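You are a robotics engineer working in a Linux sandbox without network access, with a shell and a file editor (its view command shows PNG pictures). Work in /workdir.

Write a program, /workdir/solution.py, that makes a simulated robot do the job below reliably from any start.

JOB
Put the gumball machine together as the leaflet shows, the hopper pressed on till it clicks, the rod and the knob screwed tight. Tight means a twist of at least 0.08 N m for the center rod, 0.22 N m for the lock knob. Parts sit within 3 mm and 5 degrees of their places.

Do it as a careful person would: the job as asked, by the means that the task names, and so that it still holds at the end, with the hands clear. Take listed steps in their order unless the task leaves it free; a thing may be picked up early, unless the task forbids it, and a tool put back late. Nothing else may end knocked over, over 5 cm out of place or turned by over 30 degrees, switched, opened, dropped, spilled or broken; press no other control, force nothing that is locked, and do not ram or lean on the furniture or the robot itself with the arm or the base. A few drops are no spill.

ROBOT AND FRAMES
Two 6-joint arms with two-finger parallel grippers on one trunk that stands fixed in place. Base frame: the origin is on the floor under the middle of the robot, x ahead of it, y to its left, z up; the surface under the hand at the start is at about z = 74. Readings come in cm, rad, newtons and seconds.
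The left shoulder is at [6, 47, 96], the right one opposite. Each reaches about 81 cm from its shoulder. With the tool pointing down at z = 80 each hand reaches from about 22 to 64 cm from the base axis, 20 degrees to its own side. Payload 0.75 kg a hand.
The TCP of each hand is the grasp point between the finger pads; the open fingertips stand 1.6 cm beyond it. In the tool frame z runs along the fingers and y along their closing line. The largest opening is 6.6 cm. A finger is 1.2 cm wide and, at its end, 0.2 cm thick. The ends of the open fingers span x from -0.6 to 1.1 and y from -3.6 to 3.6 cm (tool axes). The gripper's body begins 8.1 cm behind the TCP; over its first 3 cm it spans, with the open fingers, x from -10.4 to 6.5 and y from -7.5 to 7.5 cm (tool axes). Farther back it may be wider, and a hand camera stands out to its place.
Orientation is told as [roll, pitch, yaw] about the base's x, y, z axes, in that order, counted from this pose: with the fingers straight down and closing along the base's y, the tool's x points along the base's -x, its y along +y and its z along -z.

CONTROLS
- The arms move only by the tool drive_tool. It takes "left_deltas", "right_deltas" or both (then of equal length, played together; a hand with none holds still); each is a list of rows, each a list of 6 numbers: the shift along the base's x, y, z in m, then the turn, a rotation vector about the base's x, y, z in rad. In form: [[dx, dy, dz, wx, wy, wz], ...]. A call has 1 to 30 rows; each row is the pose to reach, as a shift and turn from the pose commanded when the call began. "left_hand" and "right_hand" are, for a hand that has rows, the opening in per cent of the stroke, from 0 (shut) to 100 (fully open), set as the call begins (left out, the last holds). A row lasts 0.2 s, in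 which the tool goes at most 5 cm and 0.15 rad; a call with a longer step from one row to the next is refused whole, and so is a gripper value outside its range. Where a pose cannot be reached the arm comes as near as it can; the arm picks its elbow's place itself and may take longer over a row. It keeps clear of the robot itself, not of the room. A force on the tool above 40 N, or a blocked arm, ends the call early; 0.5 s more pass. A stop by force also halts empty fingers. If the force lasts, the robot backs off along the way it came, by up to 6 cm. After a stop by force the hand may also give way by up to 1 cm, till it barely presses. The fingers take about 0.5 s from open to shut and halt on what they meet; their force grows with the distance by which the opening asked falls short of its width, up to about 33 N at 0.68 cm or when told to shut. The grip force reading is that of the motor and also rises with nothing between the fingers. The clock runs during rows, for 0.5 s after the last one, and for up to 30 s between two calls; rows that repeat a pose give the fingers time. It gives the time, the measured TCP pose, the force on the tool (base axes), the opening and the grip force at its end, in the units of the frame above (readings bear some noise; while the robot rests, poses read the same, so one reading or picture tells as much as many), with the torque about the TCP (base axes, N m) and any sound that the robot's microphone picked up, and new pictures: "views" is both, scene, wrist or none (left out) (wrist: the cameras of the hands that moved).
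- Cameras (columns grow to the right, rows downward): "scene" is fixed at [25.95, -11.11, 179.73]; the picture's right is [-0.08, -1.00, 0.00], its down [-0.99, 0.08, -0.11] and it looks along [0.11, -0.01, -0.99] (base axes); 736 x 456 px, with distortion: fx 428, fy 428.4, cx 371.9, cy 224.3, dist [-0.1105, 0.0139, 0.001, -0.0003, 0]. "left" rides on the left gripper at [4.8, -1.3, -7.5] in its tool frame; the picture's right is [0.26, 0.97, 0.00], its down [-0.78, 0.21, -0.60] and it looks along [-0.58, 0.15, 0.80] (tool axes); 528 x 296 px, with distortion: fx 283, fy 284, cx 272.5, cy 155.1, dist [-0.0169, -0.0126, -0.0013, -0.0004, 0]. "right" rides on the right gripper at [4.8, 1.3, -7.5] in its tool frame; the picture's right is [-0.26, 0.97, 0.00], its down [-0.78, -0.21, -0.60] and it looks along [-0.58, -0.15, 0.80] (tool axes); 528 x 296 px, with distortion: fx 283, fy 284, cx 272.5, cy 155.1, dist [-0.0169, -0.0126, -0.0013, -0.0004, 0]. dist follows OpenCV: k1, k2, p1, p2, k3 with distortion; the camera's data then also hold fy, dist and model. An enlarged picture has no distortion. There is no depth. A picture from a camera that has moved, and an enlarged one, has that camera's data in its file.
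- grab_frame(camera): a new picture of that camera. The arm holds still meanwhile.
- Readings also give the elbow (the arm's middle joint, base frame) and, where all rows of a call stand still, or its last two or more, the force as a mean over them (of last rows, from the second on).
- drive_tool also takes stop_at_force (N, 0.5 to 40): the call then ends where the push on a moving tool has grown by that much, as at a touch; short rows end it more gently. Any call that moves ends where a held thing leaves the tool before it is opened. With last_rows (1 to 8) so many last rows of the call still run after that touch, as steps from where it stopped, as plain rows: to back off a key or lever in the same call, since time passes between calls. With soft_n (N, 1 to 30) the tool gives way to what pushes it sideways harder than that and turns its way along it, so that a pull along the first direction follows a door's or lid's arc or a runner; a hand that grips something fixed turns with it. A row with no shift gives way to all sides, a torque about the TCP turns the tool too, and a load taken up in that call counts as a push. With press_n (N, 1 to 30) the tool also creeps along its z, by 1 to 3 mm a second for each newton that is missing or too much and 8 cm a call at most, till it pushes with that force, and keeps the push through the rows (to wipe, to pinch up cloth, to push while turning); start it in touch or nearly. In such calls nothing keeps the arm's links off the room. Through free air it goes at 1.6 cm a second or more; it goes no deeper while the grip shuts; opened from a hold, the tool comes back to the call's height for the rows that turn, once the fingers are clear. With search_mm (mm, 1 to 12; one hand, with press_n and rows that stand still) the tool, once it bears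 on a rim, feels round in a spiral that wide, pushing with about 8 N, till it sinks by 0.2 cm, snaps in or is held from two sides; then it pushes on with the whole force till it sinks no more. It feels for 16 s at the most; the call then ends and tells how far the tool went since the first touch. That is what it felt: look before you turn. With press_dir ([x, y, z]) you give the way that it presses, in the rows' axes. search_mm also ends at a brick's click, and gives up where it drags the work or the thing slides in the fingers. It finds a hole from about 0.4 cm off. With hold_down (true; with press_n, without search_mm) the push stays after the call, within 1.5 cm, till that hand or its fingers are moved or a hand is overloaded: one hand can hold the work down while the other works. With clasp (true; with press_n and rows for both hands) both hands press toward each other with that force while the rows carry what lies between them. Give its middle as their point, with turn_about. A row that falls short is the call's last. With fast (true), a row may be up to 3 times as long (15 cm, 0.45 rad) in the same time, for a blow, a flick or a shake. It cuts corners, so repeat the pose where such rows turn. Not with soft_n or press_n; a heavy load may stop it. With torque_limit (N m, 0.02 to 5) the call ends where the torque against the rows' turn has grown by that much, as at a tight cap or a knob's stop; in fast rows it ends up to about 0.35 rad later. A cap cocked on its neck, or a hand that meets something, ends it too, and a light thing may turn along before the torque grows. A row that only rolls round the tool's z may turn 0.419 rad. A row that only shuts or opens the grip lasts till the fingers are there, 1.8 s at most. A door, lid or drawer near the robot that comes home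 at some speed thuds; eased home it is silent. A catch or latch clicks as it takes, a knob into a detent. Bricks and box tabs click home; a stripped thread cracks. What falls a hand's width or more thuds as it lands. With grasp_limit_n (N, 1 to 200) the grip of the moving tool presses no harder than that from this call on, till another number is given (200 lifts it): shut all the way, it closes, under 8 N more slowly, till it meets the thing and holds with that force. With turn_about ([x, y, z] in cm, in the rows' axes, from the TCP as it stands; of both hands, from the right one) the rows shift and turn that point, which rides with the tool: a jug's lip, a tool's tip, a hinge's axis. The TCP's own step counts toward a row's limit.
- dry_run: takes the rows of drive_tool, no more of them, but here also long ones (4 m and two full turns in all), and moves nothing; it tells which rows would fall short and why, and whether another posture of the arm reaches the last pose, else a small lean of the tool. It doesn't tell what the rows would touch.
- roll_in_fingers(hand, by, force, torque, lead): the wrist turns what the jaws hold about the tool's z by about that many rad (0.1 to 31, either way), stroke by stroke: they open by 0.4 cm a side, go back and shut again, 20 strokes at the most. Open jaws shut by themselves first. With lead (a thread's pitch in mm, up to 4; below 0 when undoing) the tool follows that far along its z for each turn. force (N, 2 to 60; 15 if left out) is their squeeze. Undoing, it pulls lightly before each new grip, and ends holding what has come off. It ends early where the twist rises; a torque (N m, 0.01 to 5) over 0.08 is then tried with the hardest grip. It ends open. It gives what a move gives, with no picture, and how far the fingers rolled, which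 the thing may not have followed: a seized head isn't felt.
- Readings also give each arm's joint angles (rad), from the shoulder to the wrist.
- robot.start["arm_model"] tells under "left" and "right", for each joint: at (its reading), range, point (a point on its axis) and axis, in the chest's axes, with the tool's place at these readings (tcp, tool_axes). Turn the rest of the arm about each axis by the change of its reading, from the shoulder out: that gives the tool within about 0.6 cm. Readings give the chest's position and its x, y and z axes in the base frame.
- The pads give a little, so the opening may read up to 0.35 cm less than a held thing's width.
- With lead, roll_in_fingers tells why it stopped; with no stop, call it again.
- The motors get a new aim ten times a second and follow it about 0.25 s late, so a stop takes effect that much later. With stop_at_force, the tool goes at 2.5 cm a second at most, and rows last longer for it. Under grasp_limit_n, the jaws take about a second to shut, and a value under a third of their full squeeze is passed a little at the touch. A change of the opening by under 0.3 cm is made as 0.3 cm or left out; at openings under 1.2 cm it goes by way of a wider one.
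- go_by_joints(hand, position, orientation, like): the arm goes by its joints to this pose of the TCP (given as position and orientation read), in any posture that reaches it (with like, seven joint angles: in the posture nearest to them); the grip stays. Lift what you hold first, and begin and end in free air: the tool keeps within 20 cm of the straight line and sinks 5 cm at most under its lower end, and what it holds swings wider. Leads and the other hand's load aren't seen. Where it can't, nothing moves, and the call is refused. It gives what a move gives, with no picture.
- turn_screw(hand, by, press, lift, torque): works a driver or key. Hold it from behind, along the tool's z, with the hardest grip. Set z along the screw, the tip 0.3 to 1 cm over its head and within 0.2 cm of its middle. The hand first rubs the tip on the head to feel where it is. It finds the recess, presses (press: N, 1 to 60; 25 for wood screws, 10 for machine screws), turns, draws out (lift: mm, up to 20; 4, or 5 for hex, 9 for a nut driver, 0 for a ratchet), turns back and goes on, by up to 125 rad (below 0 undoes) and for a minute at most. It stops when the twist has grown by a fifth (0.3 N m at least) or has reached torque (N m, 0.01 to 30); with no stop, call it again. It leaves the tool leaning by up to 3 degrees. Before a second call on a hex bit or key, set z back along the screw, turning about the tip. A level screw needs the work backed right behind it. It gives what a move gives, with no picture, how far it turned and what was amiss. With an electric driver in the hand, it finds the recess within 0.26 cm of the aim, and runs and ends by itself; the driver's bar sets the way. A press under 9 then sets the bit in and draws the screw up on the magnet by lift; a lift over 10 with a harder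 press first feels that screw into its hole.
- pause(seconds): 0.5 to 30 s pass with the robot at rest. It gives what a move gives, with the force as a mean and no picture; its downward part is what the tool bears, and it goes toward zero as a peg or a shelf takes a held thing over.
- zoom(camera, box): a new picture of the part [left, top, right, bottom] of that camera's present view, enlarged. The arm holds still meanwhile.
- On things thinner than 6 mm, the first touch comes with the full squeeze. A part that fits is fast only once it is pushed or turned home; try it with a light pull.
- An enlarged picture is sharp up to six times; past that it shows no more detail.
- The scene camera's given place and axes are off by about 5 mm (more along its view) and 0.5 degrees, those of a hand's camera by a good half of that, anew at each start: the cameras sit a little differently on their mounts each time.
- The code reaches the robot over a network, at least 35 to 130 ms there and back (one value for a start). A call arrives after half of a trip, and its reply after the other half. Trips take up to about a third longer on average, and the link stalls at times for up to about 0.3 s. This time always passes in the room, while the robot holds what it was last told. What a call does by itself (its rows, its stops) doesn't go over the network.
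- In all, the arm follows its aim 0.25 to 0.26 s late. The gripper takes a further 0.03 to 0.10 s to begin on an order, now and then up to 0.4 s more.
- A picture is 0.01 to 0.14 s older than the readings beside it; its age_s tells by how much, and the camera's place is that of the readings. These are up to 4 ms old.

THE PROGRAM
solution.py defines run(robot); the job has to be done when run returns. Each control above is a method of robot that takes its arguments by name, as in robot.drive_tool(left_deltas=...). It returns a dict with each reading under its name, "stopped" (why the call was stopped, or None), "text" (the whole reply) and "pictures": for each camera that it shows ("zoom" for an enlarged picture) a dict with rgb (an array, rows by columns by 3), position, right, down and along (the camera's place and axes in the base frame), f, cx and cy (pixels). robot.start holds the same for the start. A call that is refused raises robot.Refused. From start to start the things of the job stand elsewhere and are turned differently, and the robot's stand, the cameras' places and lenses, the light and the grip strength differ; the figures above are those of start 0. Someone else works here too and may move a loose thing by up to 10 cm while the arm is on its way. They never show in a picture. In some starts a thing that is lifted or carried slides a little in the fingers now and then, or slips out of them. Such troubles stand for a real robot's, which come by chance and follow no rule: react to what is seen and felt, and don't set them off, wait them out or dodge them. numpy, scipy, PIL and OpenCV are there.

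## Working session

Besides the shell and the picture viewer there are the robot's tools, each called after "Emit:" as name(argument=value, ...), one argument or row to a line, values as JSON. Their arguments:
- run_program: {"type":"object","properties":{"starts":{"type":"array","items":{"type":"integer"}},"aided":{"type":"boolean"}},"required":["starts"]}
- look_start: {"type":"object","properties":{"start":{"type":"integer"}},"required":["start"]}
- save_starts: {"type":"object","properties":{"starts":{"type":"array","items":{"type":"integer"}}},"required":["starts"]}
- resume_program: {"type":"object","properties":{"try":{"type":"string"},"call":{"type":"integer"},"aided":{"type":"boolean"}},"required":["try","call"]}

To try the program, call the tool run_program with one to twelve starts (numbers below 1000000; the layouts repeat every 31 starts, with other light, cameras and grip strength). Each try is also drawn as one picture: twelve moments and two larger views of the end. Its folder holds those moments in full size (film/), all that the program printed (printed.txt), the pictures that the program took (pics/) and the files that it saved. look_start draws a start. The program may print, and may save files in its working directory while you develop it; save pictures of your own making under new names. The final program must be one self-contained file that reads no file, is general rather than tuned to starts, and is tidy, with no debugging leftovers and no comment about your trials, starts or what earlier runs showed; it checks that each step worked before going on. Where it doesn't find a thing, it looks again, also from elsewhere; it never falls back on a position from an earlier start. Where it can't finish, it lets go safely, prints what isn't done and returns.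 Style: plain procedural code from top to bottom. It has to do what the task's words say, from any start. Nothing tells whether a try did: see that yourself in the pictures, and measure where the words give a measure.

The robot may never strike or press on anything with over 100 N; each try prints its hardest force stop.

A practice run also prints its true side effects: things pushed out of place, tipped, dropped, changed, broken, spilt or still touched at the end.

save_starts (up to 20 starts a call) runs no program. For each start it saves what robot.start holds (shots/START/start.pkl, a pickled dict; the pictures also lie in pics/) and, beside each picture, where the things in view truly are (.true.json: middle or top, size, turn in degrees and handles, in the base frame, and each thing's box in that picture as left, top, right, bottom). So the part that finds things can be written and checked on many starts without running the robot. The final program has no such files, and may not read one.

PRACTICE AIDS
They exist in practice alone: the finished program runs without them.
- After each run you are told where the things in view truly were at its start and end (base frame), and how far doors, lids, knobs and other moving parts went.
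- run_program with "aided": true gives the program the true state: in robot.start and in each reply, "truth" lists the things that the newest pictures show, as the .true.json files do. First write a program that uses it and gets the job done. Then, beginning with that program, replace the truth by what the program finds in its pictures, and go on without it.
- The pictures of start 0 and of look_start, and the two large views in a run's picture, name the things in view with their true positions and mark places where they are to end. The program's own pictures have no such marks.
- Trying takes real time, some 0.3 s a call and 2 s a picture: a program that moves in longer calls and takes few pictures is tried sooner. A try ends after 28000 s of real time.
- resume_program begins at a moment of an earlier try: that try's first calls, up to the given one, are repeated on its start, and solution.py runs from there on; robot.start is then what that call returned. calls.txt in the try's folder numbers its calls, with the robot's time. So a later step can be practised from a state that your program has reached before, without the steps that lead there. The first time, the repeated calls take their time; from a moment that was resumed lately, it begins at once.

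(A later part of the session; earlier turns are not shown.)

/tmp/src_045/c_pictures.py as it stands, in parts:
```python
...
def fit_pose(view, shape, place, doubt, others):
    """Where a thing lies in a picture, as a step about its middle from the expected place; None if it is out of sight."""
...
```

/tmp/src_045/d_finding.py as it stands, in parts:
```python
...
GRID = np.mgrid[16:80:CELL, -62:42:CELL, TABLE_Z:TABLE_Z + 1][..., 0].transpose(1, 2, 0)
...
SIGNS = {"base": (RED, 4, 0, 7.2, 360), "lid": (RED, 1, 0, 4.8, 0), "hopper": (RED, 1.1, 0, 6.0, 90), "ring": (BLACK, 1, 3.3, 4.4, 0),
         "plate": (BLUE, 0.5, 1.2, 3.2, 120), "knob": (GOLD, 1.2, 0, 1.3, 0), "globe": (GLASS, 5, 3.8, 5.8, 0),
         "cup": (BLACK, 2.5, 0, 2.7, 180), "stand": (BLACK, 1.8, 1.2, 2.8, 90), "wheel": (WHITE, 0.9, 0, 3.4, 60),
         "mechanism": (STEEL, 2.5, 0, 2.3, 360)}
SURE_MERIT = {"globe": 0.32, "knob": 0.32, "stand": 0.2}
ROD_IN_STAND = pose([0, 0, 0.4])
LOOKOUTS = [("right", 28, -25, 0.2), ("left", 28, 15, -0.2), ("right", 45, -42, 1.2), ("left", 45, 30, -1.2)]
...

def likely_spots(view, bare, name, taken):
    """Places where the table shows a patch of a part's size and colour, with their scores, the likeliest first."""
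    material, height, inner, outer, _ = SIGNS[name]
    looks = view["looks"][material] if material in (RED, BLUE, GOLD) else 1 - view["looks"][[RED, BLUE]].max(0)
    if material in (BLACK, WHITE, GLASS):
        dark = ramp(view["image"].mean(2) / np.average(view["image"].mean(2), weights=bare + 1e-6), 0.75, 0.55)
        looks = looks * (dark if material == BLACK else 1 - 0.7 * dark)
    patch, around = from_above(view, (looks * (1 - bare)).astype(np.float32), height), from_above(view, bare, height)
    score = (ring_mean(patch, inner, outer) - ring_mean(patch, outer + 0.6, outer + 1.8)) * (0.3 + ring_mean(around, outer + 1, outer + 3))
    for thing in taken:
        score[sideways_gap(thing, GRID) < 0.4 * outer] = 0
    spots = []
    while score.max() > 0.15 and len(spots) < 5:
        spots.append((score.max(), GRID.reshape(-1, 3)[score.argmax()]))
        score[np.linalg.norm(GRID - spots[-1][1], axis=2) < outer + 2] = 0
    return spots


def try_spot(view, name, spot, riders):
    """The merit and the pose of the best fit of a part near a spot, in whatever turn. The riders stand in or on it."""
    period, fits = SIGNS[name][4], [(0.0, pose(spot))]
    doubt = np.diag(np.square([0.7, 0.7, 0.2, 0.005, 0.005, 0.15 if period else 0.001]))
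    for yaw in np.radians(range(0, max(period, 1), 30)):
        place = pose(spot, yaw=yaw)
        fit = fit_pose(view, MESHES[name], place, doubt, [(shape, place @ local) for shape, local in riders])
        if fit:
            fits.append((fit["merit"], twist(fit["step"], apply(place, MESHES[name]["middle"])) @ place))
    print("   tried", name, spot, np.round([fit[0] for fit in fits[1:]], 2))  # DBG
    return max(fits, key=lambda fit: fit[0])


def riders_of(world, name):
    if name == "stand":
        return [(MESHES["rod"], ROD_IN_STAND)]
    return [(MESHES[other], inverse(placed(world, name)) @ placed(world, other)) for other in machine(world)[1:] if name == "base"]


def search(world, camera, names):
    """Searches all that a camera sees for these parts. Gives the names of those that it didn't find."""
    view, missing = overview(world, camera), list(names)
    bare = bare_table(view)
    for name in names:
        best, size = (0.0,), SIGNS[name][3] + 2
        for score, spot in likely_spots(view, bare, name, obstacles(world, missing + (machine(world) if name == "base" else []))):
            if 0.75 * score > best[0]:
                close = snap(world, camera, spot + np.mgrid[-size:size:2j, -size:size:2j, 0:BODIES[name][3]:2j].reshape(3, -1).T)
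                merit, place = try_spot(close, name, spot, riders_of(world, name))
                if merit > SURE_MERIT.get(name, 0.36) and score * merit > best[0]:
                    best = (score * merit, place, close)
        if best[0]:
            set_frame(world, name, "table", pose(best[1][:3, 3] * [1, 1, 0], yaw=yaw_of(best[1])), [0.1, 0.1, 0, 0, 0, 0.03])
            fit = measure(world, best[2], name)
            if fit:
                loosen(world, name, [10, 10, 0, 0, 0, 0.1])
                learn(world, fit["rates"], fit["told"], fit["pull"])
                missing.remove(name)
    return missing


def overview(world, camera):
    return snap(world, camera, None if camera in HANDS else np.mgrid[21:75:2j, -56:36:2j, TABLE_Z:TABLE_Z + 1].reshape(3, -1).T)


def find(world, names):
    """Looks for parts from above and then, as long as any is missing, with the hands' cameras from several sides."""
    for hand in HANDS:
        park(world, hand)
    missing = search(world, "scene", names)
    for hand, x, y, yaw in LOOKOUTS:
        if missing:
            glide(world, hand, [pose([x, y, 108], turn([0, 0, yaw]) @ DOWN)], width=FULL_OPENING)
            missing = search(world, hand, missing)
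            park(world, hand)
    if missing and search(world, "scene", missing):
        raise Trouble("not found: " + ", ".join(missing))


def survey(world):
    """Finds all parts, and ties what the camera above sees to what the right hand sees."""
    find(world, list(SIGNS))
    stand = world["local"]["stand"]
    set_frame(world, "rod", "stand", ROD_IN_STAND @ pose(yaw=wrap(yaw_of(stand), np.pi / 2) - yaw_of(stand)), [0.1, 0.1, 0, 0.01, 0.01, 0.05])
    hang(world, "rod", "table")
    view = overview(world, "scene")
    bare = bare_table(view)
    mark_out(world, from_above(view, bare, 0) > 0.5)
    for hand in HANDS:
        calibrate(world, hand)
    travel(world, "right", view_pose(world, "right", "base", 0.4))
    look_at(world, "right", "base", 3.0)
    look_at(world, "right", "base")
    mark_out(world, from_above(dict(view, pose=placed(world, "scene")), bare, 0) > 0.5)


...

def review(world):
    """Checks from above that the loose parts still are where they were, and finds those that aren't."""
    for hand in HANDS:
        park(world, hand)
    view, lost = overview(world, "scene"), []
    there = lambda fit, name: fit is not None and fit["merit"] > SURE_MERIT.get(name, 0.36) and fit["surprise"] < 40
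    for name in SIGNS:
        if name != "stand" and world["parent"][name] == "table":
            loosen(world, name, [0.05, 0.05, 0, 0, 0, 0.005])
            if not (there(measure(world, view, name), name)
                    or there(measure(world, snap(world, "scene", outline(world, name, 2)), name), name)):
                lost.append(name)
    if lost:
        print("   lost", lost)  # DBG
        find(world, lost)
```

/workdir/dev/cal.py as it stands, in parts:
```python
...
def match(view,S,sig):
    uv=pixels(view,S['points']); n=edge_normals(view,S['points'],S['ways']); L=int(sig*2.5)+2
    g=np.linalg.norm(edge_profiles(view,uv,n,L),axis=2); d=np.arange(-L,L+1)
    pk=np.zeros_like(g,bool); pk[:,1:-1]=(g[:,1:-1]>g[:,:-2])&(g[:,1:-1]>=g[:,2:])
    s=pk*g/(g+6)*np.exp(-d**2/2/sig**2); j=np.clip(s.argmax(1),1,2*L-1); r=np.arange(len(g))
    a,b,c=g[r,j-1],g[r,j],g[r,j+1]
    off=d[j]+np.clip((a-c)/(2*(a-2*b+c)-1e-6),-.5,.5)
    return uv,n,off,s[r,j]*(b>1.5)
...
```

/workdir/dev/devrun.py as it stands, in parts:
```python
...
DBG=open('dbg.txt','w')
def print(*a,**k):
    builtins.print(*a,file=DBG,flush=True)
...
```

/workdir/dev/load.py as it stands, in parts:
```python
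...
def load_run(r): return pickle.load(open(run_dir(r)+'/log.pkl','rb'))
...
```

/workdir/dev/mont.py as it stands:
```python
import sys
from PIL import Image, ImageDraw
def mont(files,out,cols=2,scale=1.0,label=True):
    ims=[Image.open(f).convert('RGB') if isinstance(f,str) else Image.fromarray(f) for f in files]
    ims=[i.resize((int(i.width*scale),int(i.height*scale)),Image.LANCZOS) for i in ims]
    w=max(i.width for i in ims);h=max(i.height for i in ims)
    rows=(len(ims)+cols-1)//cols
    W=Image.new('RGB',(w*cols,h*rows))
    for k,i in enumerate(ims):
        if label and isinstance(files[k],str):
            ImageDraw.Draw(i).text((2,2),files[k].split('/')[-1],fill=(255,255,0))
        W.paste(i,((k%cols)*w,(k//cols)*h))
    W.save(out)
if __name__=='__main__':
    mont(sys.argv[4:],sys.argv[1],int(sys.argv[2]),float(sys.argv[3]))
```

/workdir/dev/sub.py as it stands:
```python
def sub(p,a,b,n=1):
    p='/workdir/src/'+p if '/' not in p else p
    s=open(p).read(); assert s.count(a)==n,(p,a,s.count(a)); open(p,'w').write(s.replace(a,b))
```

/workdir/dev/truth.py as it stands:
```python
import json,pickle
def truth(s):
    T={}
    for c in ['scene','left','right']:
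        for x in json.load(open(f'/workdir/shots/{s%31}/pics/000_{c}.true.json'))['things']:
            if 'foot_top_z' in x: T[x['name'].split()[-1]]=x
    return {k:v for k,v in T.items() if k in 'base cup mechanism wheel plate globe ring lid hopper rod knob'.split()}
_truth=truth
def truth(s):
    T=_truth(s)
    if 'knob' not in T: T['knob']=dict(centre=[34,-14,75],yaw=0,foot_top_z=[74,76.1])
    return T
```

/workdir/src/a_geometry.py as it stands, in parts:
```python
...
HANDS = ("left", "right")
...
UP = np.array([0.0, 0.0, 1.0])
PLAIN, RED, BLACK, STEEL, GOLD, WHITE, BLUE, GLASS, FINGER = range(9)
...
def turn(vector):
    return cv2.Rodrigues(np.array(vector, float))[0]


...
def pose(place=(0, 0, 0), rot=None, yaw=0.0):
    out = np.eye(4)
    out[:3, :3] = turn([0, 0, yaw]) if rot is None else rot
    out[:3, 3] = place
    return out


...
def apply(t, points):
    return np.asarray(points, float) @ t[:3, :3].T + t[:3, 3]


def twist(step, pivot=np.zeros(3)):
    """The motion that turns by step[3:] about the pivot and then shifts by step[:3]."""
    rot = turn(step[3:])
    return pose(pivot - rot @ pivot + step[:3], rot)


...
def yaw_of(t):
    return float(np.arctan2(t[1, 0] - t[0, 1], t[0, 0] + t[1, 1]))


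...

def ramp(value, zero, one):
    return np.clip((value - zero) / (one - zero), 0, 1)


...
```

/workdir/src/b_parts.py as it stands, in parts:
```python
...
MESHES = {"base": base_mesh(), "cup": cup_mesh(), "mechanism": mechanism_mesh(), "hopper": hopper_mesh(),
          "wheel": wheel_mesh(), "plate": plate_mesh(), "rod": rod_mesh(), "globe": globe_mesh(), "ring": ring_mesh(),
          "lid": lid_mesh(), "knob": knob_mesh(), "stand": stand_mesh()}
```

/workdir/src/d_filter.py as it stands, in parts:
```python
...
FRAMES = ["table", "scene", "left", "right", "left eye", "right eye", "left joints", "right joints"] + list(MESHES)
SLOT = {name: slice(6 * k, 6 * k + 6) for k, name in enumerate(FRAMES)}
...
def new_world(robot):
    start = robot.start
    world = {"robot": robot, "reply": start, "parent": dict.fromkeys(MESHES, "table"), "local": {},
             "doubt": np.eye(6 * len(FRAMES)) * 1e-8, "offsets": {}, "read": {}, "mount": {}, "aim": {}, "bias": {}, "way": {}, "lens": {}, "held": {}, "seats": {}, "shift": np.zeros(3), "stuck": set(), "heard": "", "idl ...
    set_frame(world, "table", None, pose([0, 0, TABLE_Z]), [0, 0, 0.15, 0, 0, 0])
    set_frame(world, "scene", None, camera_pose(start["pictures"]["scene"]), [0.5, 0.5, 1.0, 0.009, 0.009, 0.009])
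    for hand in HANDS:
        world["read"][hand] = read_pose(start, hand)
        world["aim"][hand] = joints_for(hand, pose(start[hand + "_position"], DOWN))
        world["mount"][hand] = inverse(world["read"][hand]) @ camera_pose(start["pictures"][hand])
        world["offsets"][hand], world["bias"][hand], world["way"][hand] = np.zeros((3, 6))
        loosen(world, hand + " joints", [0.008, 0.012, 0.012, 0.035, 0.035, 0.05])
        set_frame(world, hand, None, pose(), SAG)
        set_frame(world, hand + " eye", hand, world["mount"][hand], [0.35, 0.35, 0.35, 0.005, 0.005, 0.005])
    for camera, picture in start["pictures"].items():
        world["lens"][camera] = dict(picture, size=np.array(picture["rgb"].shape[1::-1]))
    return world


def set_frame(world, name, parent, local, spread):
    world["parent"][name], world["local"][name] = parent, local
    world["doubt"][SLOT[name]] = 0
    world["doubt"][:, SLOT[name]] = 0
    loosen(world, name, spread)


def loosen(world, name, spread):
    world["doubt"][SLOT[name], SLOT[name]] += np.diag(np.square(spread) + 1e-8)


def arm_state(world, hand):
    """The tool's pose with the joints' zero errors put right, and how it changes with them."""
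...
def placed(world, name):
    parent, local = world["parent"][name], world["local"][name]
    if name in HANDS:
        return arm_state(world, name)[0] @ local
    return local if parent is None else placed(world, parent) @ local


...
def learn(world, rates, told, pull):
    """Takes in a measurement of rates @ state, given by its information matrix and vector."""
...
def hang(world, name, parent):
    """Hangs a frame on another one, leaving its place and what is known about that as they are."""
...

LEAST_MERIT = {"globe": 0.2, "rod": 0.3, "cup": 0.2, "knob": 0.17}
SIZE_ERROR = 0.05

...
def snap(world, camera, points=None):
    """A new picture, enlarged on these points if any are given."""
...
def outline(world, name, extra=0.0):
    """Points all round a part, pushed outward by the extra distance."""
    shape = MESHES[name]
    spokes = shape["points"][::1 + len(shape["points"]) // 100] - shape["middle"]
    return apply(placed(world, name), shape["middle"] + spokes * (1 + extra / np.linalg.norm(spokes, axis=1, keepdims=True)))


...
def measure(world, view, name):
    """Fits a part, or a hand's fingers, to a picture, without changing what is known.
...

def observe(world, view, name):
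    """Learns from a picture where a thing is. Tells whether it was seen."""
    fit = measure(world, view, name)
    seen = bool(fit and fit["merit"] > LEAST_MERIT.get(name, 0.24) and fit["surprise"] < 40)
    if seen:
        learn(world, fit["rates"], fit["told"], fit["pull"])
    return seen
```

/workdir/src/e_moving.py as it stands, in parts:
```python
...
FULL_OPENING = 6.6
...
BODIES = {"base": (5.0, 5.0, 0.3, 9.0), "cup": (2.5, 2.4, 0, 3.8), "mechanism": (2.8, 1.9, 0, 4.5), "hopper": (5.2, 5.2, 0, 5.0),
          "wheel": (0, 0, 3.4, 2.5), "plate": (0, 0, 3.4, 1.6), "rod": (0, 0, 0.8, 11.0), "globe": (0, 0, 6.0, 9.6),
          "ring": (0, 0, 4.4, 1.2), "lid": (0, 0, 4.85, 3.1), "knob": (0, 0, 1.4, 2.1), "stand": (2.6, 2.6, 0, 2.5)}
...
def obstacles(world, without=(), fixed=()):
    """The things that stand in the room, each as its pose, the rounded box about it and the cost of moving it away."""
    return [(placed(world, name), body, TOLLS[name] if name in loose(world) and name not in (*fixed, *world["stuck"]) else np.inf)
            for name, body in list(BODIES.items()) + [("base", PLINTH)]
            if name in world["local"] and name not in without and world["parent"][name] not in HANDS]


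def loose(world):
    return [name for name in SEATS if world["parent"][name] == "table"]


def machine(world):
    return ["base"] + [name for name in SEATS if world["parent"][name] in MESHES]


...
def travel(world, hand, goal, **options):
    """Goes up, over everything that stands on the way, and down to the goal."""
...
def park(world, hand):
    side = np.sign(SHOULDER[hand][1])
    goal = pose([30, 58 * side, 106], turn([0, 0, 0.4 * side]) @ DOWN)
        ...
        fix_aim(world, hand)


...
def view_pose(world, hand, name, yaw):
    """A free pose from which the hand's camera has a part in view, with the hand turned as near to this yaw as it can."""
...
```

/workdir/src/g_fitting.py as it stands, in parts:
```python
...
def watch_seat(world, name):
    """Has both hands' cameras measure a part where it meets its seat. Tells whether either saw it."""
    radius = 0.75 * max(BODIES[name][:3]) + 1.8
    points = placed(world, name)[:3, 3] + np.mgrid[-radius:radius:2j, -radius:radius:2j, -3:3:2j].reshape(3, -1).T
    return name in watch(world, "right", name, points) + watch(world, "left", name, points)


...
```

```bash
cd /workdir; cat dev/ms.py; python3 dev/ms.py 048; sed -n 640,700p runs/048_start13/dbg.txt | grep -v scene | cut -c1-170
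```

```text
import sys,re,glob,collections,numpy as np
D=collections.defaultdict(list)
for f in [x for a in sys.argv[1:] for x in glob.glob('/workdir/runs/%s*/dbg.txt'%a)]:
    cur=None
    for l in open(f):
        m=re.match(r'CHECKPOINT ([a-z]+)(_held|_in)?',l)
        if m: cur=(m[1],m[2] or '')
        m=re.match(r'   obs\d+ #\d+ (\w+) (\w+) n(\d+) m([\d.]+) s(\d+)',l)
        if m and cur and (m[2]==cur[0] or m[1]=='scene'): D[m[2],m[1],'' if m[1]=='scene' else cur[1]].append((float(m[4]),int(m[3])))
for k in sorted(D):
    a=np.array(D[k]); print('%-28s'%' '.join(k),len(a),np.percentile(a[:,0],[0,5,50]).round(2),'n',np.percentile(a[:,1],[0,50]).round())
base scene                   192 [0.46 0.52 0.66] n [ 29. 127.]
cup left                     60 [0.41 0.44 0.57] n [201. 300.]
cup left _held               66 [0.25 0.28 0.42] n [ 49. 159.]
cup left _in                 36 [0.27 0.3  0.39] n [ 79. 154.]
cup right                    132 [0.37 0.43 0.55] n [196. 399.]
cup right _held              204 [0.24 0.28 0.4 ] n [330. 431.]
cup right _in                12 [0.28 0.32 0.45] n [404. 462.]
cup scene                    28 [0.51 0.57 0.66] n [ 78. 114.]
globe left _held             47 [0.25 0.34 0.43] n [ 16. 279.]
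globe left _in               30 [0.33 0.43 0.53] n [100. 408.]
globe right                  73 [0.15 0.38 0.48] n [318. 600.]
globe right _held            159 [0.12 0.27 0.41] n [224. 532.]
globe right _in              10 [0.36 0.38 0.46] n [334. 438.]
globe scene                  139 [0.2  0.45 0.49] n [472. 500.]
hopper left                  30 [0.6  0.6  0.62] n [347. 424.]
hopper left _held            76 [0.28 0.44 0.56] n [187. 320.]
hopper left _in              44 [0.53 0.54 0.57] n [306. 366.]
hopper right                 90 [0.18 0.46 0.6 ] n [157. 421.]
hopper right _held           228 [0.2  0.46 0.58] n [270. 360.]
hopper right _in             22 [0.53 0.54 0.62] n [295. 345.]
hopper scene                 74 [0.22 0.69 0.75] n [129. 208.]
knob left                    65 [0.01 0.02 0.4 ] n [ 17. 122.]
knob left _held              67 [0.   0.18 0.54] n [15. 60.]
knob left _in                40 [0.17 0.25 0.4 ] n [20. 65.]
knob right                   106 [0.   0.02 0.45] n [ 91. 149.]
knob right _held             207 [0.02 0.28 0.39] n [102. 126.]
knob right _in               20 [0.22 0.24 0.34] n [120. 128.]
knob scene                   168 [0.58 0.61 0.7 ] n [15. 75.]
lid left _held               57 [0.49 0.57 0.71] n [120. 278.]
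lid left _in                 30 [0.56 0.56 0.64] n [313. 342.]
lid right                    70 [0.62 0.64 0.69] n [211. 246.]
lid right _held              171 [0.31 0.61 0.69] n [165. 228.]
lid right _in                10 [0.66 0.66 0.7 ] n [187. 233.]
lid scene                    157 [0.73 0.75 0.83] n [ 54. 113.]
mechanism left               84 [0.44 0.57 0.64] n [248. 326.]
mechanism left _held         66 [0.51 0.55 0.62] n [ 54. 266.]
mechanism left _in           33 [0.59 0.61 0.65] n [ 99. 238.]
mechanism right              103 [0.24 0.29 0.63] n [278. 340.]
mechanism right _held        198 [0.46 0.51 0.58] n [246. 319.]
mechanism right _in          11 [0.57 0.57 0.61] n [309. 327.]
mechanism scene              60 [0.09 0.22 0.6 ] n [ 64. 107.]
plate left                   80 [0.5  0.52 0.57] n [257. 344.]
plate left _held             60 [0.33 0.38 0.56] n [ 37. 220.]
plate left _in               33 [0.46 0.46 0.66] n [100. 167.]
plate right                  77 [0.23 0.44 0.56] n [211. 342.]
plate right _held            180 [0.36 0.4  0.51] n [123. 287.]
plate right _in              11 [0.41 0.42 0.47] n [199. 265.]
plate scene                  105 [0.5  0.55 0.59] n [58. 96.]
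ring left _held              51 [0.47 0.5  0.59] n [ 67. 257.]
ring left _in                30 [0.47 0.48 0.53] n [273. 368.]
ring right                   70 [0.45 0.48 0.6 ] n [ 84. 248.]
ring right _held             153 [0.43 0.45 0.52] n [ 63. 118.]
ring right _in               10 [0.49 0.51 0.58] n [104. 168.]
ring scene                   147 [0.66 0.7  0.81] n [ 95. 152.]
rod left _held               60 [0.66 0.7  0.82] n [ 68. 212.]
rod left _in                 40 [0.7  0.73 0.8 ] n [140. 202.]
rod right                    90 [0.3  0.33 0.63] n [182. 358.]
rod right _held              180 [0.38 0.57 0.64] n [184. 240.]
rod right _in                20 [0.56 0.66 0.71] n [195. 274.]
wheel left                   30 [0.42 0.54 0.71] n [353. 538.]
wheel left _held             60 [0.21 0.33 0.64] n [ 22. 221.]
wheel left _in               33 [0.4  0.45 0.58] n [ 56. 146.]
wheel right                  77 [0.32 0.39 0.67] n [349. 534.]
wheel right _held            183 [0.21 0.28 0.55] n [139. 407.]
wheel right _in              11 [0.35 0.36 0.48] n [294. 423.]
wheel scene                  86 [0.78 0.81 0.87] n [100. 156.]
   fetch rod 1.1 0
   obs477 #447 right rod n244 m0.65 s4 [ 0.   4.8 -1.   0.5 -0.6  0.1]
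   obs478 #448 right rod n354 m0.64 s1 [ 0.1  0.1 -0.1  0.3 -0.2 -0. ]
   obs479 #450 right rod n373 m0.58 s1 [-0.5 -0.5  0.8  0.1 -0.2 -0. ]
   obs480 #454 right rod n374 m0.65 s1 [ 0.7  0.6 -0.5  0.1  0.  -0.2]
   pick miss [-0.3  0.2 -0.7  0.   0.1 -0. ]
   width rod 1.29
rod: the rod slipped out of the fingers; trying again
T 705.9
CHECKPOINT rod2 460
   fetch rod 0.3 0
   obs486 #466 right rod n239 m0.38 s11 [-1.8  6.8 -3.5 -6.9 -0.9  1.2]
   obs487 #467 right rod n435 m0.35 s1 [ 0.3 -1.  -1.7  0.2 -0.   0. ]
   obs488 #469 right rod n448 m0.32 s1 [ 0.4 -1.1 -1.5  0.2 -0.   0.1]
   obs489 #473 right rod n409 m0.35 s2 [ 0.2 -0.5 -1.7  0.1  0.1 -0. ]
   pick miss [ 0.1  0.8  0.5 -0.2 -0.1  0.3]
   width rod 0.48
rod: the fingers didn't get the rod; trying again
T 730.3
CHECKPOINT rod3 475
   fetch rod 0.7 0
   obs495 #483 right rod n309 m0.41 s1 [ 1.4  0.1 -0.2 -0.  -0.1  0.4]
   obs496 #484 right rod n412 m0.40 s1 [-0.2  0.2 -0.4 -0.   0.1  0.5]
   obs497 #486 right rod n433 m0.34 s2 [ 0.2 -1.   0.4  0.  -0.  -0.2]
   obs498 #490 right rod n427 m0.31 s4 [ 0.6  0.8 -0.4 -0.   0.2 -0.4]
   pick miss [-0.5 -0.  -1.5  0.  -0.  -0.2]
   width rod 0.49
rod: the fingers didn't get the rod; trying again
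T 764.1
CHECKPOINT rod4 495
   fetch rod 0.6 0
   obs504 #503 right rod n304 m0.41 s2 [ 0.   0.3 -1.1 -0.  -0.  -2.1]
   obs505 #504 right rod n407 m0.35 s1 [-0.1  0.2 -0.3 -0.1  0.1 -0.2]
   obs506 #506 right rod n439 m0.33 s1 [-0.5 -0.2  0.4 -0.1  0.   0.2]
   obs507 #510 right rod n431 m0.34 s3 [-0.5 -0.5  0.2  0.1 -0.2  0.2]
   pick miss [ 0.2  0.1 -0.9  0.2  0.1  0.1]
   width rod 0.49
rod: the fingers didn't get the rod; trying again
T 797.5
CHECKPOINT rod5 514
```

```bash
cd /workdir; dev/py - <<'EOF'
from load import *
for r,n,c in (('048_start13','rod',470),('048_start7','mechanism',187),('048_start21','mechanism',187),('045_start8','globe',765),('045_start5','plate',575),('045_start1','lid',932)):
    L=load_run(r)['log']
    for i in range(c-14,min(c+6,len(L))):
        t=L[i][2].get('truth')
        if t:
            for x in (t if isinstance(t,list) else t['things']):
                if x['name'].endswith(n): last=(i+1,x['centre'],x['yaw'],x.get('tilt'),x.get('foot_top_z'),L[i][2].get('right_position'),L[i][2]['stopped']); print(r,*last)
EOF
```

```text
048_start13 457 [53.3, -27.5, 79.9] 90.0 0 [74.4, 85.4] [53.4, -27.47, 80.39] None
048_start13 458 [53.3, -27.5, 79.9] 90.0 0 [74.4, 85.4] [53.43, -27.4, 80.5] None
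048_start13 459 [53.3, -27.5, 79.9] 90.0 0 [74.4, 85.4] [53.41, -27.44, 80.49] None
048_start13 460 [53.2, -27.7, 80.5] 93.0 2 [75.0, 86.0] [53.35, -27.54, 83.85] None
048_start13 461 [53.3, -27.5, 79.9] 93.0 0 [74.4, 85.4] [53.38, -27.53, 84.08] None
048_start13 462 [53.3, -27.5, 79.9] 93.0 0 [74.4, 85.4] [29.54, -57.93, 106.44] None
048_start13 463 [53.3, -27.5, 79.9] 93.0 0 [74.4, 85.4] [29.52, -57.93, 106.44] None
048_start13 464 [53.3, -27.5, 79.9] 93.0 0 [74.4, 85.4] None None
048_start13 465 [53.3, -27.5, 79.9] 93.0 0 [74.4, 85.4] [52.18, -22.89, 93.32] None
048_start13 466 [53.3, -27.5, 79.9] 93.0 0 [74.4, 85.4] None None
048_start13 467 [53.3, -27.5, 79.9] 93.0 0 [74.4, 85.4] None None
048_start13 468 [53.3, -27.5, 79.9] 93.0 0 [74.4, 85.4] [53.1, -27.19, 90.95] None
048_start13 469 [53.3, -27.5, 79.9] 93.0 0 [74.4, 85.4] None None
048_start13 470 [53.3, -27.5, 79.9] 93.0 0 [74.4, 85.4] [53.08, -27.26, 90.8] None
048_start13 471 [53.3, -27.5, 79.9] 93.0 0 [74.4, 85.4] [53.23, -27.16, 91.68] None
048_start13 472 [53.3, -27.5, 79.9] 93.0 0 [74.4, 85.4] [53.28, -27.31, 83.71] None
048_start13 473 [53.3, -27.5, 79.9] 93.0 0 [74.4, 85.4] None None
048_start13 474 [53.3, -27.5, 79.9] 93.0 0 [74.4, 85.4] [53.27, -27.13, 83.41] None
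048_start13 475 [53.4, -27.5, 79.9] 93.0 1 [74.4, 85.4] [53.23, -27.15, 83.36] None
048_start13 476 [53.3, -27.5, 79.9] 93.0 0 [74.4, 85.4] [53.22, -27.17, 83.32] None
048_start7 174 [51.4, -16.6, 76.2] 124.0 0 [74.0, 78.5] [50.92, -17.25, 78.99] None
048_start7 175 [51.4, -16.6, 76.2] 124.0 0 [74.0, 78.5] [51.09, -17.4, 79.0] None
048_start7 176 [51.4, -16.6, 76.2] 124.0 0 [74.0, 78.5] [51.07, -17.44, 78.96] None
048_start7 177 [51.4, -16.6, 76.2] 124.0 0 [74.0, 78.5] [51.01, -17.35, 78.98] None
048_start7 178 [51.4, -16.6, 76.3] 124.0 0 [74.0, 78.5] [51.01, -17.37, 78.96] None
048_start7 179 [51.1, -16.9, 79.3] 124.0 1 [77.0, 81.6] [50.78, -17.59, 82.0] None
048_start7 180 [51.1, -16.9, 79.3] 124.0 1 [77.0, 81.6] None None
048_start7 181 [52.2, -17.4, 75.9] 161.0 45 [73.0, 78.9] [48.79, -16.1, 90.79] stopped in row 4 (right hand): the held thing left the tool; the commanded pose is now the measured one
048_start7 182 [52.2, -17.4, 75.9] 161.0 45 [73.0, 78.9] [48.77, -16.05, 90.79] None
048_start7 183 [52.2, -17.4, 75.9] 161.0 45 [73.0, 78.9] [48.74, -15.96, 90.8] None
048_start7 184 [52.2, -17.4, 75.9] 161.0 45 [73.0, 78.9] [29.6, -57.49, 106.79] None
048_start7 185 [52.2, -17.4, 75.9] 161.0 45 [73.0, 78.9] [29.47, -57.58, 106.73] None
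048_start7 186 [52.2, -17.4, 75.9] 161.0 45 [73.0, 78.9] None None
048_start7 187 [52.2, -17.4, 75.9] 161.0 45 [73.0, 78.9] None None
048_start7 188 [52.2, -17.4, 75.9] 161.0 45 [73.0, 78.9] None None
048_start7 189 [52.2, -17.4, 75.9] 161.0 45 [73.0, 78.9] None None
048_start7 190 [52.2, -17.4, 75.9] 161.0 45 [73.0, 78.9] None None
048_start7 191 [52.2, -17.4, 75.9] 161.0 45 [73.0, 78.9] None None
048_start7 192 [52.2, -17.4, 75.9] 161.0 45 [73.0, 78.9] None None
048_start7 193 [52.2, -17.4, 75.9] 161.0 45 [73.0, 78.9] None None
048_start21 174 [31.0, 18.2, 76.2] -1.0 0 [74.0, 78.5] [30.25, -57.58, 106.59] None
048_start21 175 [31.0, 18.2, 76.2] -1.0 0 [74.0, 78.5] [30.25, -57.58, 106.6] None
048_start21 176 [31.0, 18.2, 76.2] -1.0 0 [74.0, 78.5] [30.26, -57.59, 106.6] None
048_start21 177 [31.0, 18.2, 76.2] -1.0 0 [74.0, 78.5] None None
048_start21 178 [31.0, 18.2, 76.2] -1.0 0 [74.0, 78.5] [30.26, -57.59, 106.59] None
048_start21 179 [31.0, 18.2, 76.3] -1.0 0 [74.0, 78.5] [30.26, -57.6, 106.59] None
048_start21 180 [30.7, 18.4, 76.2] -1.0 0 [74.0, 78.5] [30.26, -57.6, 106.59] stopped in row 5 (left hand): the held thing left the tool; the commanded pose is now the measured one
048_start21 181 [30.7, 18.4, 76.2] -1.0 0 [74.0, 78.5] [30.22, -57.58, 106.59] None
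048_start21 182 [30.7, 18.4, 76.2] -1.0 0 [74.0, 78.5] [30.22, -57.59, 106.59] None
048_start21 183 [30.7, 18.4, 76.2] -1.0 0 [74.0, 78.5] [30.22, -57.6, 106.58] None
048_start21 184 [30.7, 18.4, 76.2] -1.0 0 [74.0, 78.5] [30.22, -57.6, 106.57] None
048_start21 185 [30.7, 18.4, 76.2] -1.0 0 [74.0, 78.5] None None
048_start21 186 [30.7, 18.4, 76.2] -1.0 0 [74.0, 78.5] None None
048_start21 187 [30.7, 18.4, 76.2] -1.0 0 [74.0, 78.5] None None
048_start21 188 [30.7, 18.4, 76.2] -1.0 0 [74.0, 78.5] None None
048_start21 189 [30.7, 18.4, 76.2] -1.0 0 [74.0, 78.5] None None
048_start21 190 [30.7, 18.4, 76.2] -1.0 0 [74.0, 78.5] [30.2, -57.62, 106.55] None
048_start21 191 [30.7, 18.4, 76.2] -1.0 0 [74.0, 78.5] None None
048_start21 192 [30.7, 18.4, 76.2] -1.0 0 [74.0, 78.5] None None
048_start21 193 [30.7, 18.4, 76.2] -1.0 0 [74.0, 78.5] [30.2, -57.62, 106.55] None
045_start8 752 [43.7, -18.6, 91.6] -178.0 20 [84.3, 98.8] [44.65, -23.01, 97.94] None
045_start8 753 [43.7, -18.6, 91.6] -178.0 20 [84.3, 98.8] None None
045_start8 754 [43.7, -18.6, 91.5] -178.0 20 [84.3, 98.8] None None
045_start8 755 [43.7, -19.1, 91.3] -172.0 27 [83.7, 98.9] [44.26, -23.47, 97.78] None
045_start8 756 [43.7, -19.2, 91.4] -173.0 27 [83.8, 99.1] [44.26, -23.59, 97.85] None
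045_start8 757 [42.9, -18.7, 91.3] -169.0 18 [84.3, 98.4] [44.2, -23.64, 97.83] None
045_start8 758 [44.2, -18.2, 88.5] -158.0 1 [83.6, 93.3] [44.19, -23.67, 97.78] stopped in row 1 (right hand): the held thing left the tool; the commanded pose is now the measured one
045_start8 759 [44.2, -18.4, 88.4] -160.0 0 [83.6, 93.2] [44.21, -23.67, 97.8] None
045_start8 760 [44.2, -18.4, 88.4] -160.0 0 [83.6, 93.2] [44.22, -23.69, 97.8] None
045_start8 761 [44.2, -18.4, 88.4] -160.0 0 [83.6, 93.2] [44.2, -23.71, 97.8] None
045_start8 762 [44.2, -18.4, 88.4] -160.0 0 [83.6, 93.2] [44.2, -23.76, 97.77] None
045_start8 763 [44.2, -18.4, 88.4] -160.0 0 [83.6, 93.2] [29.73, -57.04, 106.87] None
045_start8 764 [44.2, -18.4, 88.4] -160.0 0 [83.6, 93.2] None None
045_start8 765 [44.2, -18.4, 88.4] -160.0 0 [83.6, 93.2] None None
045_start8 766 [44.2, -18.4, 88.4] -160.0 0 [83.6, 93.2] [44.05, -18.92, 100.46] None
045_start8 767 [44.2, -18.4, 88.4] -160.0 0 [83.6, 93.2] [44.09, -18.84, 100.39] None
045_start8 768 [44.2, -18.4, 88.4] -160.0 0 [83.6, 93.2] [44.1, -18.83, 100.38] None
045_start8 769 [44.2, -18.4, 88.4] -160.0 0 [83.6, 93.2] None None
045_start8 770 [44.2, -18.4, 88.4] -160.0 0 [83.6, 93.2] None None
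045_start8 771 [44.2, -18.4, 88.4] -160.0 0 [83.6, 93.2] None None
045_start5 562 [43.4, 6.7, 74.8] -109.0 0 [74.0, 75.6] [43.43, 7.33, 76.52] None
045_start5 563 [43.3, 6.7, 74.8] -109.0 0 [74.0, 75.6] [43.51, 7.07, 76.22] None
045_start5 564 [43.0, 6.8, 74.8] -109.0 0 [74.0, 75.6] [43.34, 7.22, 76.2] None
045_start5 565 [43.2, 6.6, 74.8] -108.0 1 [74.0, 75.7] [43.45, 7.18, 76.26] None
045_start5 566 [43.1, 6.5, 78.2] -108.0 1 [77.3, 79.1] [43.39, 7.05, 79.61] None
045_start5 567 [43.1, 6.5, 78.2] -108.0 1 [77.3, 79.1] None None
045_start5 568 [43.0, 5.7, 74.8] -107.0 0 [74.0, 75.6] [42.88, 5.63, 92.61] stopped in row 5 (right hand): the held thing left the tool; the commanded pose is now the measured one
045_start5 569 [43.0, 5.7, 74.8] -107.0 0 [74.0, 75.6] [42.9, 5.69, 91.45] None
045_start5 570 [43.0, 5.7, 74.8] -107.0 0 [74.0, 75.6] [42.89, 5.7, 91.43] None
045_start5 571 [43.0, 5.7, 74.8] -107.0 0 [74.0, 75.6] [42.96, 5.82, 92.23] None
045_start5 572 [43.0, 5.7, 74.8] -107.0 0 [74.0, 75.6] [30.6, -58.69, 105.83] None
045_start5 573 [43.0, 5.7, 74.8] -107.0 0 [74.0, 75.6] None None
045_start5 574 [43.0, 5.7, 74.8] -107.0 0 [74.0, 75.6] None None
045_start5 575 [43.0, 5.7, 74.8] -107.0 0 [74.0, 75.6] None None
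045_start5 576 [43.0, 5.7, 74.8] -107.0 0 [74.0, 75.6] None None
045_start5 577 [43.0, 5.7, 74.8] -107.0 0 [74.0, 75.6] None None
045_start5 578 [43.0, 5.7, 74.8] -107.0 0 [74.0, 75.6] [38.71, -1.36, 90.71] None
045_start5 579 [43.0, 5.7, 74.8] -107.0 0 [74.0, 75.6] None None
045_start5 580 [43.0, 5.7, 74.8] -107.0 0 [74.0, 75.6] None None
045_start5 581 [43.0, 5.7, 74.8] -107.0 0 [74.0, 75.6] [43.09, 5.76, 78.23] None
045_start1 919 [44.4, -18.4, 98.0] -80.0 1 [96.3, 99.7] [44.46, -17.88, 100.79] None
045_start1 920 [44.5, -18.3, 97.9] -80.0 1 [96.3, 99.6] [44.46, -17.85, 100.75] None
045_start1 921 [44.4, -18.3, 97.9] -80.0 1 [96.3, 99.6] [44.4, -17.86, 100.76] None
045_start1 922 [44.4, -18.3, 97.9] -80.0 1 [96.3, 99.6] None None
045_start1 923 [44.4, -18.3, 98.0] -80.0 1 [96.3, 99.6] None None
045_start1 924 [44.4, -18.4, 98.1] -80.0 1 [96.4, 99.8] [44.39, -17.92, 100.92] None
045_start1 925 [44.4, -18.0, 94.6] -79.0 0 [93.1, 96.2] [44.35, -18.04, 106.75] stopped in row 8 (right hand): the held thing left the tool; the commanded pose is now the measured one
045_start1 926 [44.4, -18.0, 94.6] -79.0 0 [93.1, 96.2] [44.3, -18.01, 106.95] None
045_start1 927 [44.4, -18.0, 94.6] -79.0 0 [93.1, 96.2] [44.29, -18.0, 106.99] None
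045_start1 928 [44.4, -18.0, 94.6] -79.0 0 [93.1, 96.2] [30.44, -58.18, 106.72] None
045_start1 929 [44.4, -18.0, 94.6] -79.0 0 [93.1, 96.2] None None
045_start1 930 [44.4, -18.0, 94.6] -79.0 0 [93.1, 96.2] None None
045_start1 931 [44.4, -18.0, 94.6] -79.0 0 [93.1, 96.2] [44.29, -17.64, 110.13] None
045_start1 932 [44.4, -18.0, 94.6] -79.0 0 [93.1, 96.2] [44.27, -17.61, 110.04] None
045_start1 933 [44.4, -18.0, 94.6] -79.0 0 [93.1, 96.2] [44.27, -17.61, 110.03] None
045_start1 934 [44.4, -18.0, 94.6] -79.0 0 [93.1, 96.2] None None
045_start1 935 [44.4, -18.0, 94.6] -79.0 0 [93.1, 96.2] None None
045_start1 936 [44.4, -18.0, 94.6] -79.0 0 [93.1, 96.2] None None
045_start1 937 [44.4, -18.0, 94.6] -79.0 0 [93.1, 96.2] None None
045_start1 938 [44.4, -18.0, 94.6] -79.0 0 [93.1, 96.2] None None
```

```bash
cd /workdir; python3 - <<'EOF'
import glob,re,collections,numpy as np
D=collections.defaultdict(list); V=collections.defaultdict(list); W=collections.defaultdict(list)
for f in glob.glob('runs/04[4-8]_start*/dbg.txt'):
    best=collections.defaultdict(list); L=open(f).read().split('\n')
    for l in L:
        if 'CHECKPOINT' in l: break
        m=re.match(r'   tried (\w+) \[.*?\] \[(.*)\]',l)
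        if m and m[2].strip(): best[m[1]].append(max(map(float,m[2].split())))
    for k,v in best.items(): v.sort(); D[k].append(v[-1]); W[k]+=v[:-1]
    if '048' in f:
      for i,l in enumerate(L):
        m=re.match(r'   (relay|fetch) (\w+)',l)
        if m:
            o=[re.match(r'   obs\d+ #\d+ (\w+) %s n(\d+) m([\d.]+)'%m[2],x) for x in L[i+1:i+4]]
            if o[0] and o[1]: V[m[2]].append(float(o[1][3]))
for k in D: print(k,'scene true',np.sort(D[k])[:5],'false',np.sort(W[k])[-4:])
for k in V: print(k,'view',np.sort(V[k])[:8],len(V[k]))
EOF
```

```text
base scene true [0.54 0.56 0.57 0.58 0.58] false [0.2  0.2  0.21 0.21]
lid scene true [0.65 0.69 0.69 0.7  0.71] false []
hopper scene true [0.61 0.62 0.63 0.63 0.64] false []
ring scene true [0.6  0.6  0.62 0.62 0.63] false []
plate scene true [0.48 0.49 0.5  0.54 0.54] false []
knob scene true [0.55 0.59 0.59 0.61 0.61] false [0.2  0.2  0.22 0.23]
globe scene true [0.43 0.43 0.43 0.44 0.44] false []
cup scene true [0.54 0.54 0.56 0.56 0.57] false [0.3  0.31 0.31 0.32]
stand scene true [0.29 0.33 0.34 0.34 0.34] false [0.29 0.29 0.29 0.31]
wheel scene true [0.7  0.73 0.74 0.74 0.75] false [0.27]
mechanism scene true [0.64 0.64 0.64 0.64 0.65] false []
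ring view [0.56 0.58 0.59 0.59 0.61 0.61 0.61 0.64] 12
cup view [0.51 0.52 0.53 0.55 0.56 0.56 0.57 0.57] 19
mechanism view [0.24 0.27 0.28 0.29 0.56 0.56 0.58 0.59] 28
hopper view [0.6  0.6  0.62 0.62 0.63 0.63 0.66 0.66] 16
wheel view [0.58 0.68 0.69 0.7  0.7  0.74 0.74 0.74] 17
plate view [0.5  0.5  0.52 0.52 0.56 0.57 0.58 0.58] 19
rod view [0.35 0.35 0.39 0.4  0.55 0.58 0.58 0.61] 15
globe view [0.42 0.42 0.44 0.46 0.47 0.47 0.48 0.48] 11
lid view [0.62 0.67 0.67 0.69 0.7  0.7  0.71 0.71] 11
knob view [0.43 0.44 0.45 0.46 0.46 0.46 0.47 0.48] 19
```

```bash
cd /workdir; cp -r src /tmp/src_bak1; cat dev/sub.py; dev/py - <<'EOF'
from sub import sub
# ---- filter
sub('src/d_filter.py','''def loosen(world, name, spread):
    world["doubt"][SLOT[name], SLOT[name]] += np.diag(np.square(spread) + 1e-8)
''','''def loosen(world, name, spread):
    """Adds to the doubt about a frame. For a part, the spread is along and about the room's axes."""
    change = np.kron(np.eye(2), placed(world, name)[:3, :3].T if name in MESHES else np.eye(3)) * spread
    world["doubt"][SLOT[name], SLOT[name]] += change @ change.T + 1e-8 * np.eye(6)
''')
sub('src/d_filter.py','''"stuck": set(), "heard"''','''"stuck": set(), "astray": set(), "mishaps": 0, "heard"''')
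sub('src/d_filter.py','''LEAST_MERIT = {"globe": 0.2, "rod": 0.3, "cup": 0.2, "knob": 0.17}
''','''# The merit from which on a fit is used, and that from which on it shows beyond doubt that a part lies just so.
LEAST_MERIT = dict.fromkeys(FRAMES, 0.24) | {"globe": 0.2, "rod": 0.3, "cup": 0.2, "knob": 0.17}
SURE_MERIT = dict.fromkeys(FRAMES, 0.36) | {"globe": 0.31, "knob": 0.32, "stand": 0.2, "rod": 0.45, "mechanism": 0.43}
''')
sub('src/d_filter.py','''def observe(world, view, name):
    """Learns from a picture where a thing is. Tells whether it was seen."""
    fit = measure(world, view, name)
    seen = bool(fit and fit["merit"] > LEAST_MERIT.get(name, 0.24) and fit["surprise"] < 40)
    if seen:
        learn(world, fit["rates"], fit["told"], fit["pull"])
    return seen
''','''def convincing(fit, least):
    return fit is not None and fit["merit"] > least and fit["surprise"] < 40


def observe(world, view, name, least=None):
    """Learns from a picture where a thing is. Tells whether it was seen."""
    fit = measure(world, view, name)
    seen = convincing(fit, least or LEAST_MERIT[name])
    if seen:
        learn(world, fit["rates"], fit["told"], fit["pull"])
    return seen
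''')
# ---- finding
s=open('src/d_finding.py').read()
a=s.index('def try_spot'); b=s.index('def riders_of')
s=s[:a]+'''def resting(name, tipping):
    """The pose of a part that lies tipped over on the table, with the point to hold it by over the origin."""
    rot = turn(tipping)
    return pose(-(rot @ TIPPINGS[name][0]) * [1, 1, 0] - UP * (MESHES[name]["points"] @ rot[2]).min(), rot)


def try_spot(view, name, spot, riders, any_way_up):
    """The merit of the best fit of a part near a spot, and its pose there on the table. The riders stand in or on it."""
    fits, rests = [(0.0, pose())], [(pose(), SIGNS[name][4])]
    if any_way_up and name in TIPPINGS:
        rests += [(resting(name, tipping), 360) for tipping in TIPPINGS[name][1:]]
    for rest, period in rests:
        doubt = np.diag(np.square([0.7, 0.7, 0.2, 0.005, 0.005, 0.15 if period else 0.001]))
        for yaw in np.radians(range(0, max(period, 1), 30)):
            place = pose(spot, yaw=yaw) @ rest
            fit = fit_pose(view, MESHES[name], place, doubt, [(shape, place @ local) for shape, local in riders])
            if fit:
                level = twist(fit["step"], apply(place, MESHES[name]["middle"])) @ pose(spot, yaw=yaw)
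                fits.append((fit["merit"], pose(level[:3, 3] * [1, 1, 0], yaw=yaw_of(level)) @ rest))
    print("   tried", name, spot, np.round([fit[0] for fit in fits[1:]], 2))  # DBG
    return max(fits, key=lambda fit: fit[0])


'''+s[b:]
open('src/d_finding.py','w').write(s)
sub('src/d_finding.py','''"mechanism": (STEEL, 2.5, 0, 2.3, 360)}
SURE_MERIT = {"globe": 0.32, "knob": 0.32, "stand": 0.2}
''','''"mechanism": (STEEL, 2.5, 0, 2.3, 360), "rod": (STEEL, 1, 0, 3.0, 60)}
# For each part that a fall may tip over: the point to hold it by then, and the turns with which it can come to rest.
TIPPINGS = {"cup": [(0, 0, 2.2), (np.pi / 2, 0, 0), (0, np.pi / 2, 0)], "rod": [(0, 0, 3.8), (0, np.pi / 2, 0)],
            "mechanism": [(0, 0.96, 2.6), (0.8, 0, 0), (-np.pi / 2, 0, 0)], "knob": [(0, 0, 0.8), (0, np.pi / 2, 0)]}
''')
sub('src/d_finding.py','''        best, size = (0.0,), SIGNS[name][3] + 2
        for score, spot in likely_spots(view, bare, name, obstacles(world, missing + (machine(world) if name == "base" else []))):
            if 0.75 * score > best[0]:
                close = snap(world, camera, spot + np.mgrid[-size:size:2j, -size:size:2j, 0:BODIES[name][3]:2j].reshape(3, -1).T)
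                merit, place = try_spot(close, name, spot, riders_of(world, name))
                if merit > SURE_MERIT.get(name, 0.36) and score * merit > best[0]:
                    best = (score * merit, place, close)
        if best[0]:
            set_frame(world, name, "table", pose(best[1][:3, 3] * [1, 1, 0], yaw=yaw_of(best[1])), [0.1, 0.1, 0, 0, 0, 0.03])
            fit = measure(world, best[2], name)
            if fit:
                loosen(world, name, [10, 10, 0, 0, 0, 0.1])
                learn(world, fit["rates"], fit["told"], fit["pull"])
                missing.remove(name)
    return missing
''','''        best, size, known = (0.0,), SIGNS[name][3] + 2, name in world["local"]
        taken = obstacles(world, missing + machine(world) * (name == "base"))
        for score, spot in likely_spots(view, bare, name, taken, placed(world, name) if known else None):
            if 0.75 * score > best[0]:
                close = snap(world, camera, spot + corners(size + 3 * (name == "rod"), 0, BODIES[name][3]))
                merit, place = try_spot(close, name, spot, riders_of(world, name), known)
                if merit > SURE_MERIT[name] and score * merit > best[0]:
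                    best = (score * merit, place, close)
        if best[0]:
            set_frame(world, name, "table", best[1], [0.1, 0.1, 0, 0, 0, 0.03])
            fit = measure(world, best[2], name)
            if fit:
                loosen(world, name, [10, 10, 0, 0, 0, 0.1])
                learn(world, fit["rates"], fit["told"], fit["pull"])
                missing.remove(name)
    return missing
''')
sub('src/d_finding.py','''def likely_spots(view, bare, name, taken):
    """Places where the table shows a patch of a part's size and colour, with their scores, the likeliest first."""
''','''def likely_spots(view, bare, name, taken, last_place):
    """Places where the table shows a patch of a part's size and colour, with their scores, the likeliest first."""
''')
sub('src/d_finding.py','''    spots = []
    while score.max() > 0.15 and len(spots) < 5:
''','''    if last_place is not None:
        score *= 1 - 0.6 * ramp(np.linalg.norm((GRID - last_place[:3, 3])[..., :2], axis=2), 12, 25)
    spots = []
    while score.max() > 0.12 and len(spots) < 5:
''')
sub('src/d_finding.py','''    missing = search(world, "scene", names)
    for hand''','''    if "rod" in names and rod_in_stand(world):
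        names = [name for name in names if name != "rod"]
    missing = search(world, "scene", names)
    for hand''')
sub('src/d_finding.py','''def find(world, names):''','''def rod_in_stand(world):
    """Looks from near by whether the rod stands or leans in its stand."""
    last_place = world["local"]["rod"]
    set_frame(world, "rod", "table", world["local"]["stand"] @ ROD_IN_STAND, np.zeros(6))
    travel(world, "right", view_pose(world, "right", "rod", 0.4), width=FULL_OPENING)
    view = snap(world, "right", outline(world, "rod", 3.0))
    observe(world, view, "stand")
    fits = []
    for yaw in (0, np.pi / 9, -np.pi / 9):
        set_frame(world, "rod", "stand", ROD_IN_STAND @ pose(yaw=yaw), [0.25, 0.25, 0.03, 0.08, 0.08, 0.1])
        fits.append((measure(world, view, "rod") or {"merit": 0})["merit"])
    set_frame(world, "rod", "stand", ROD_IN_STAND @ pose(yaw=(0, np.pi / 9, -np.pi / 9)[np.argmax(fits)]), [0.25, 0.25, 0.03, 0.08, 0.08, 0.1])
    there = observe(world, view, "rod", SURE_MERIT["rod"])
    hang(world, "rod", "table")
    if not there:
        world["local"]["rod"] = last_place
    park(world, "right")
    return there


def find(world, names):''')
sub('src/d_finding.py','''find(world, list(SIGNS))''','''find(world, [name for name in SIGNS if name != "rod"])''')
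s=open('src/d_finding.py').read()
a=s.index('def review')
s=s[:a]+'''def review(world):
    """Checks from above that the loose parts still are where they were, and finds those that aren't."""
    for hand in HANDS:
        park(world, hand)
    view = overview(world, "scene")
    for name in ["base"] + loose(world):
        if name not in ("rod", *world["astray"]):
            loosen(world, name, [0.05, 0.05, 0, 0, 0, 0.005])
            if not (convincing(measure(world, view, name), SURE_MERIT[name])
                    or convincing(measure(world, snap(world, "scene", outline(world, name, 2)), name), SURE_MERIT[name])):
                world["astray"].add(name)
    lost = [name for name in SIGNS if name in world["astray"]]
    if lost:
        print("   lost", lost)  # DBG
        search(world, "scene", [name for name in lost if world["parent"][name] != "table"])
        find(world, [name for name in lost if world["parent"][name] == "table"])
        world["astray"].clear()


'''
open('src/d_finding.py','w').write(s)
sub('src/a_geometry.py','''def ramp(''','''def corners(half, low, high):
    return np.mgrid[-half:half:2j, -half:half:2j, low:high:2j].reshape(3, -1).T


def ramp(''')
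sub('src/g_fitting.py','np.mgrid[-radius:radius:2j, -radius:radius:2j, -3:3:2j].reshape(3, -1).T','corners(radius, -3, 3)')
EOF
```

```text
def sub(p,a,b,n=1):
    p='/workdir/src/'+p if '/' not in p else p
    s=open(p).read(); assert s.count(a)==n,(p,a,s.count(a)); open(p,'w').write(s.replace(a,b))
```

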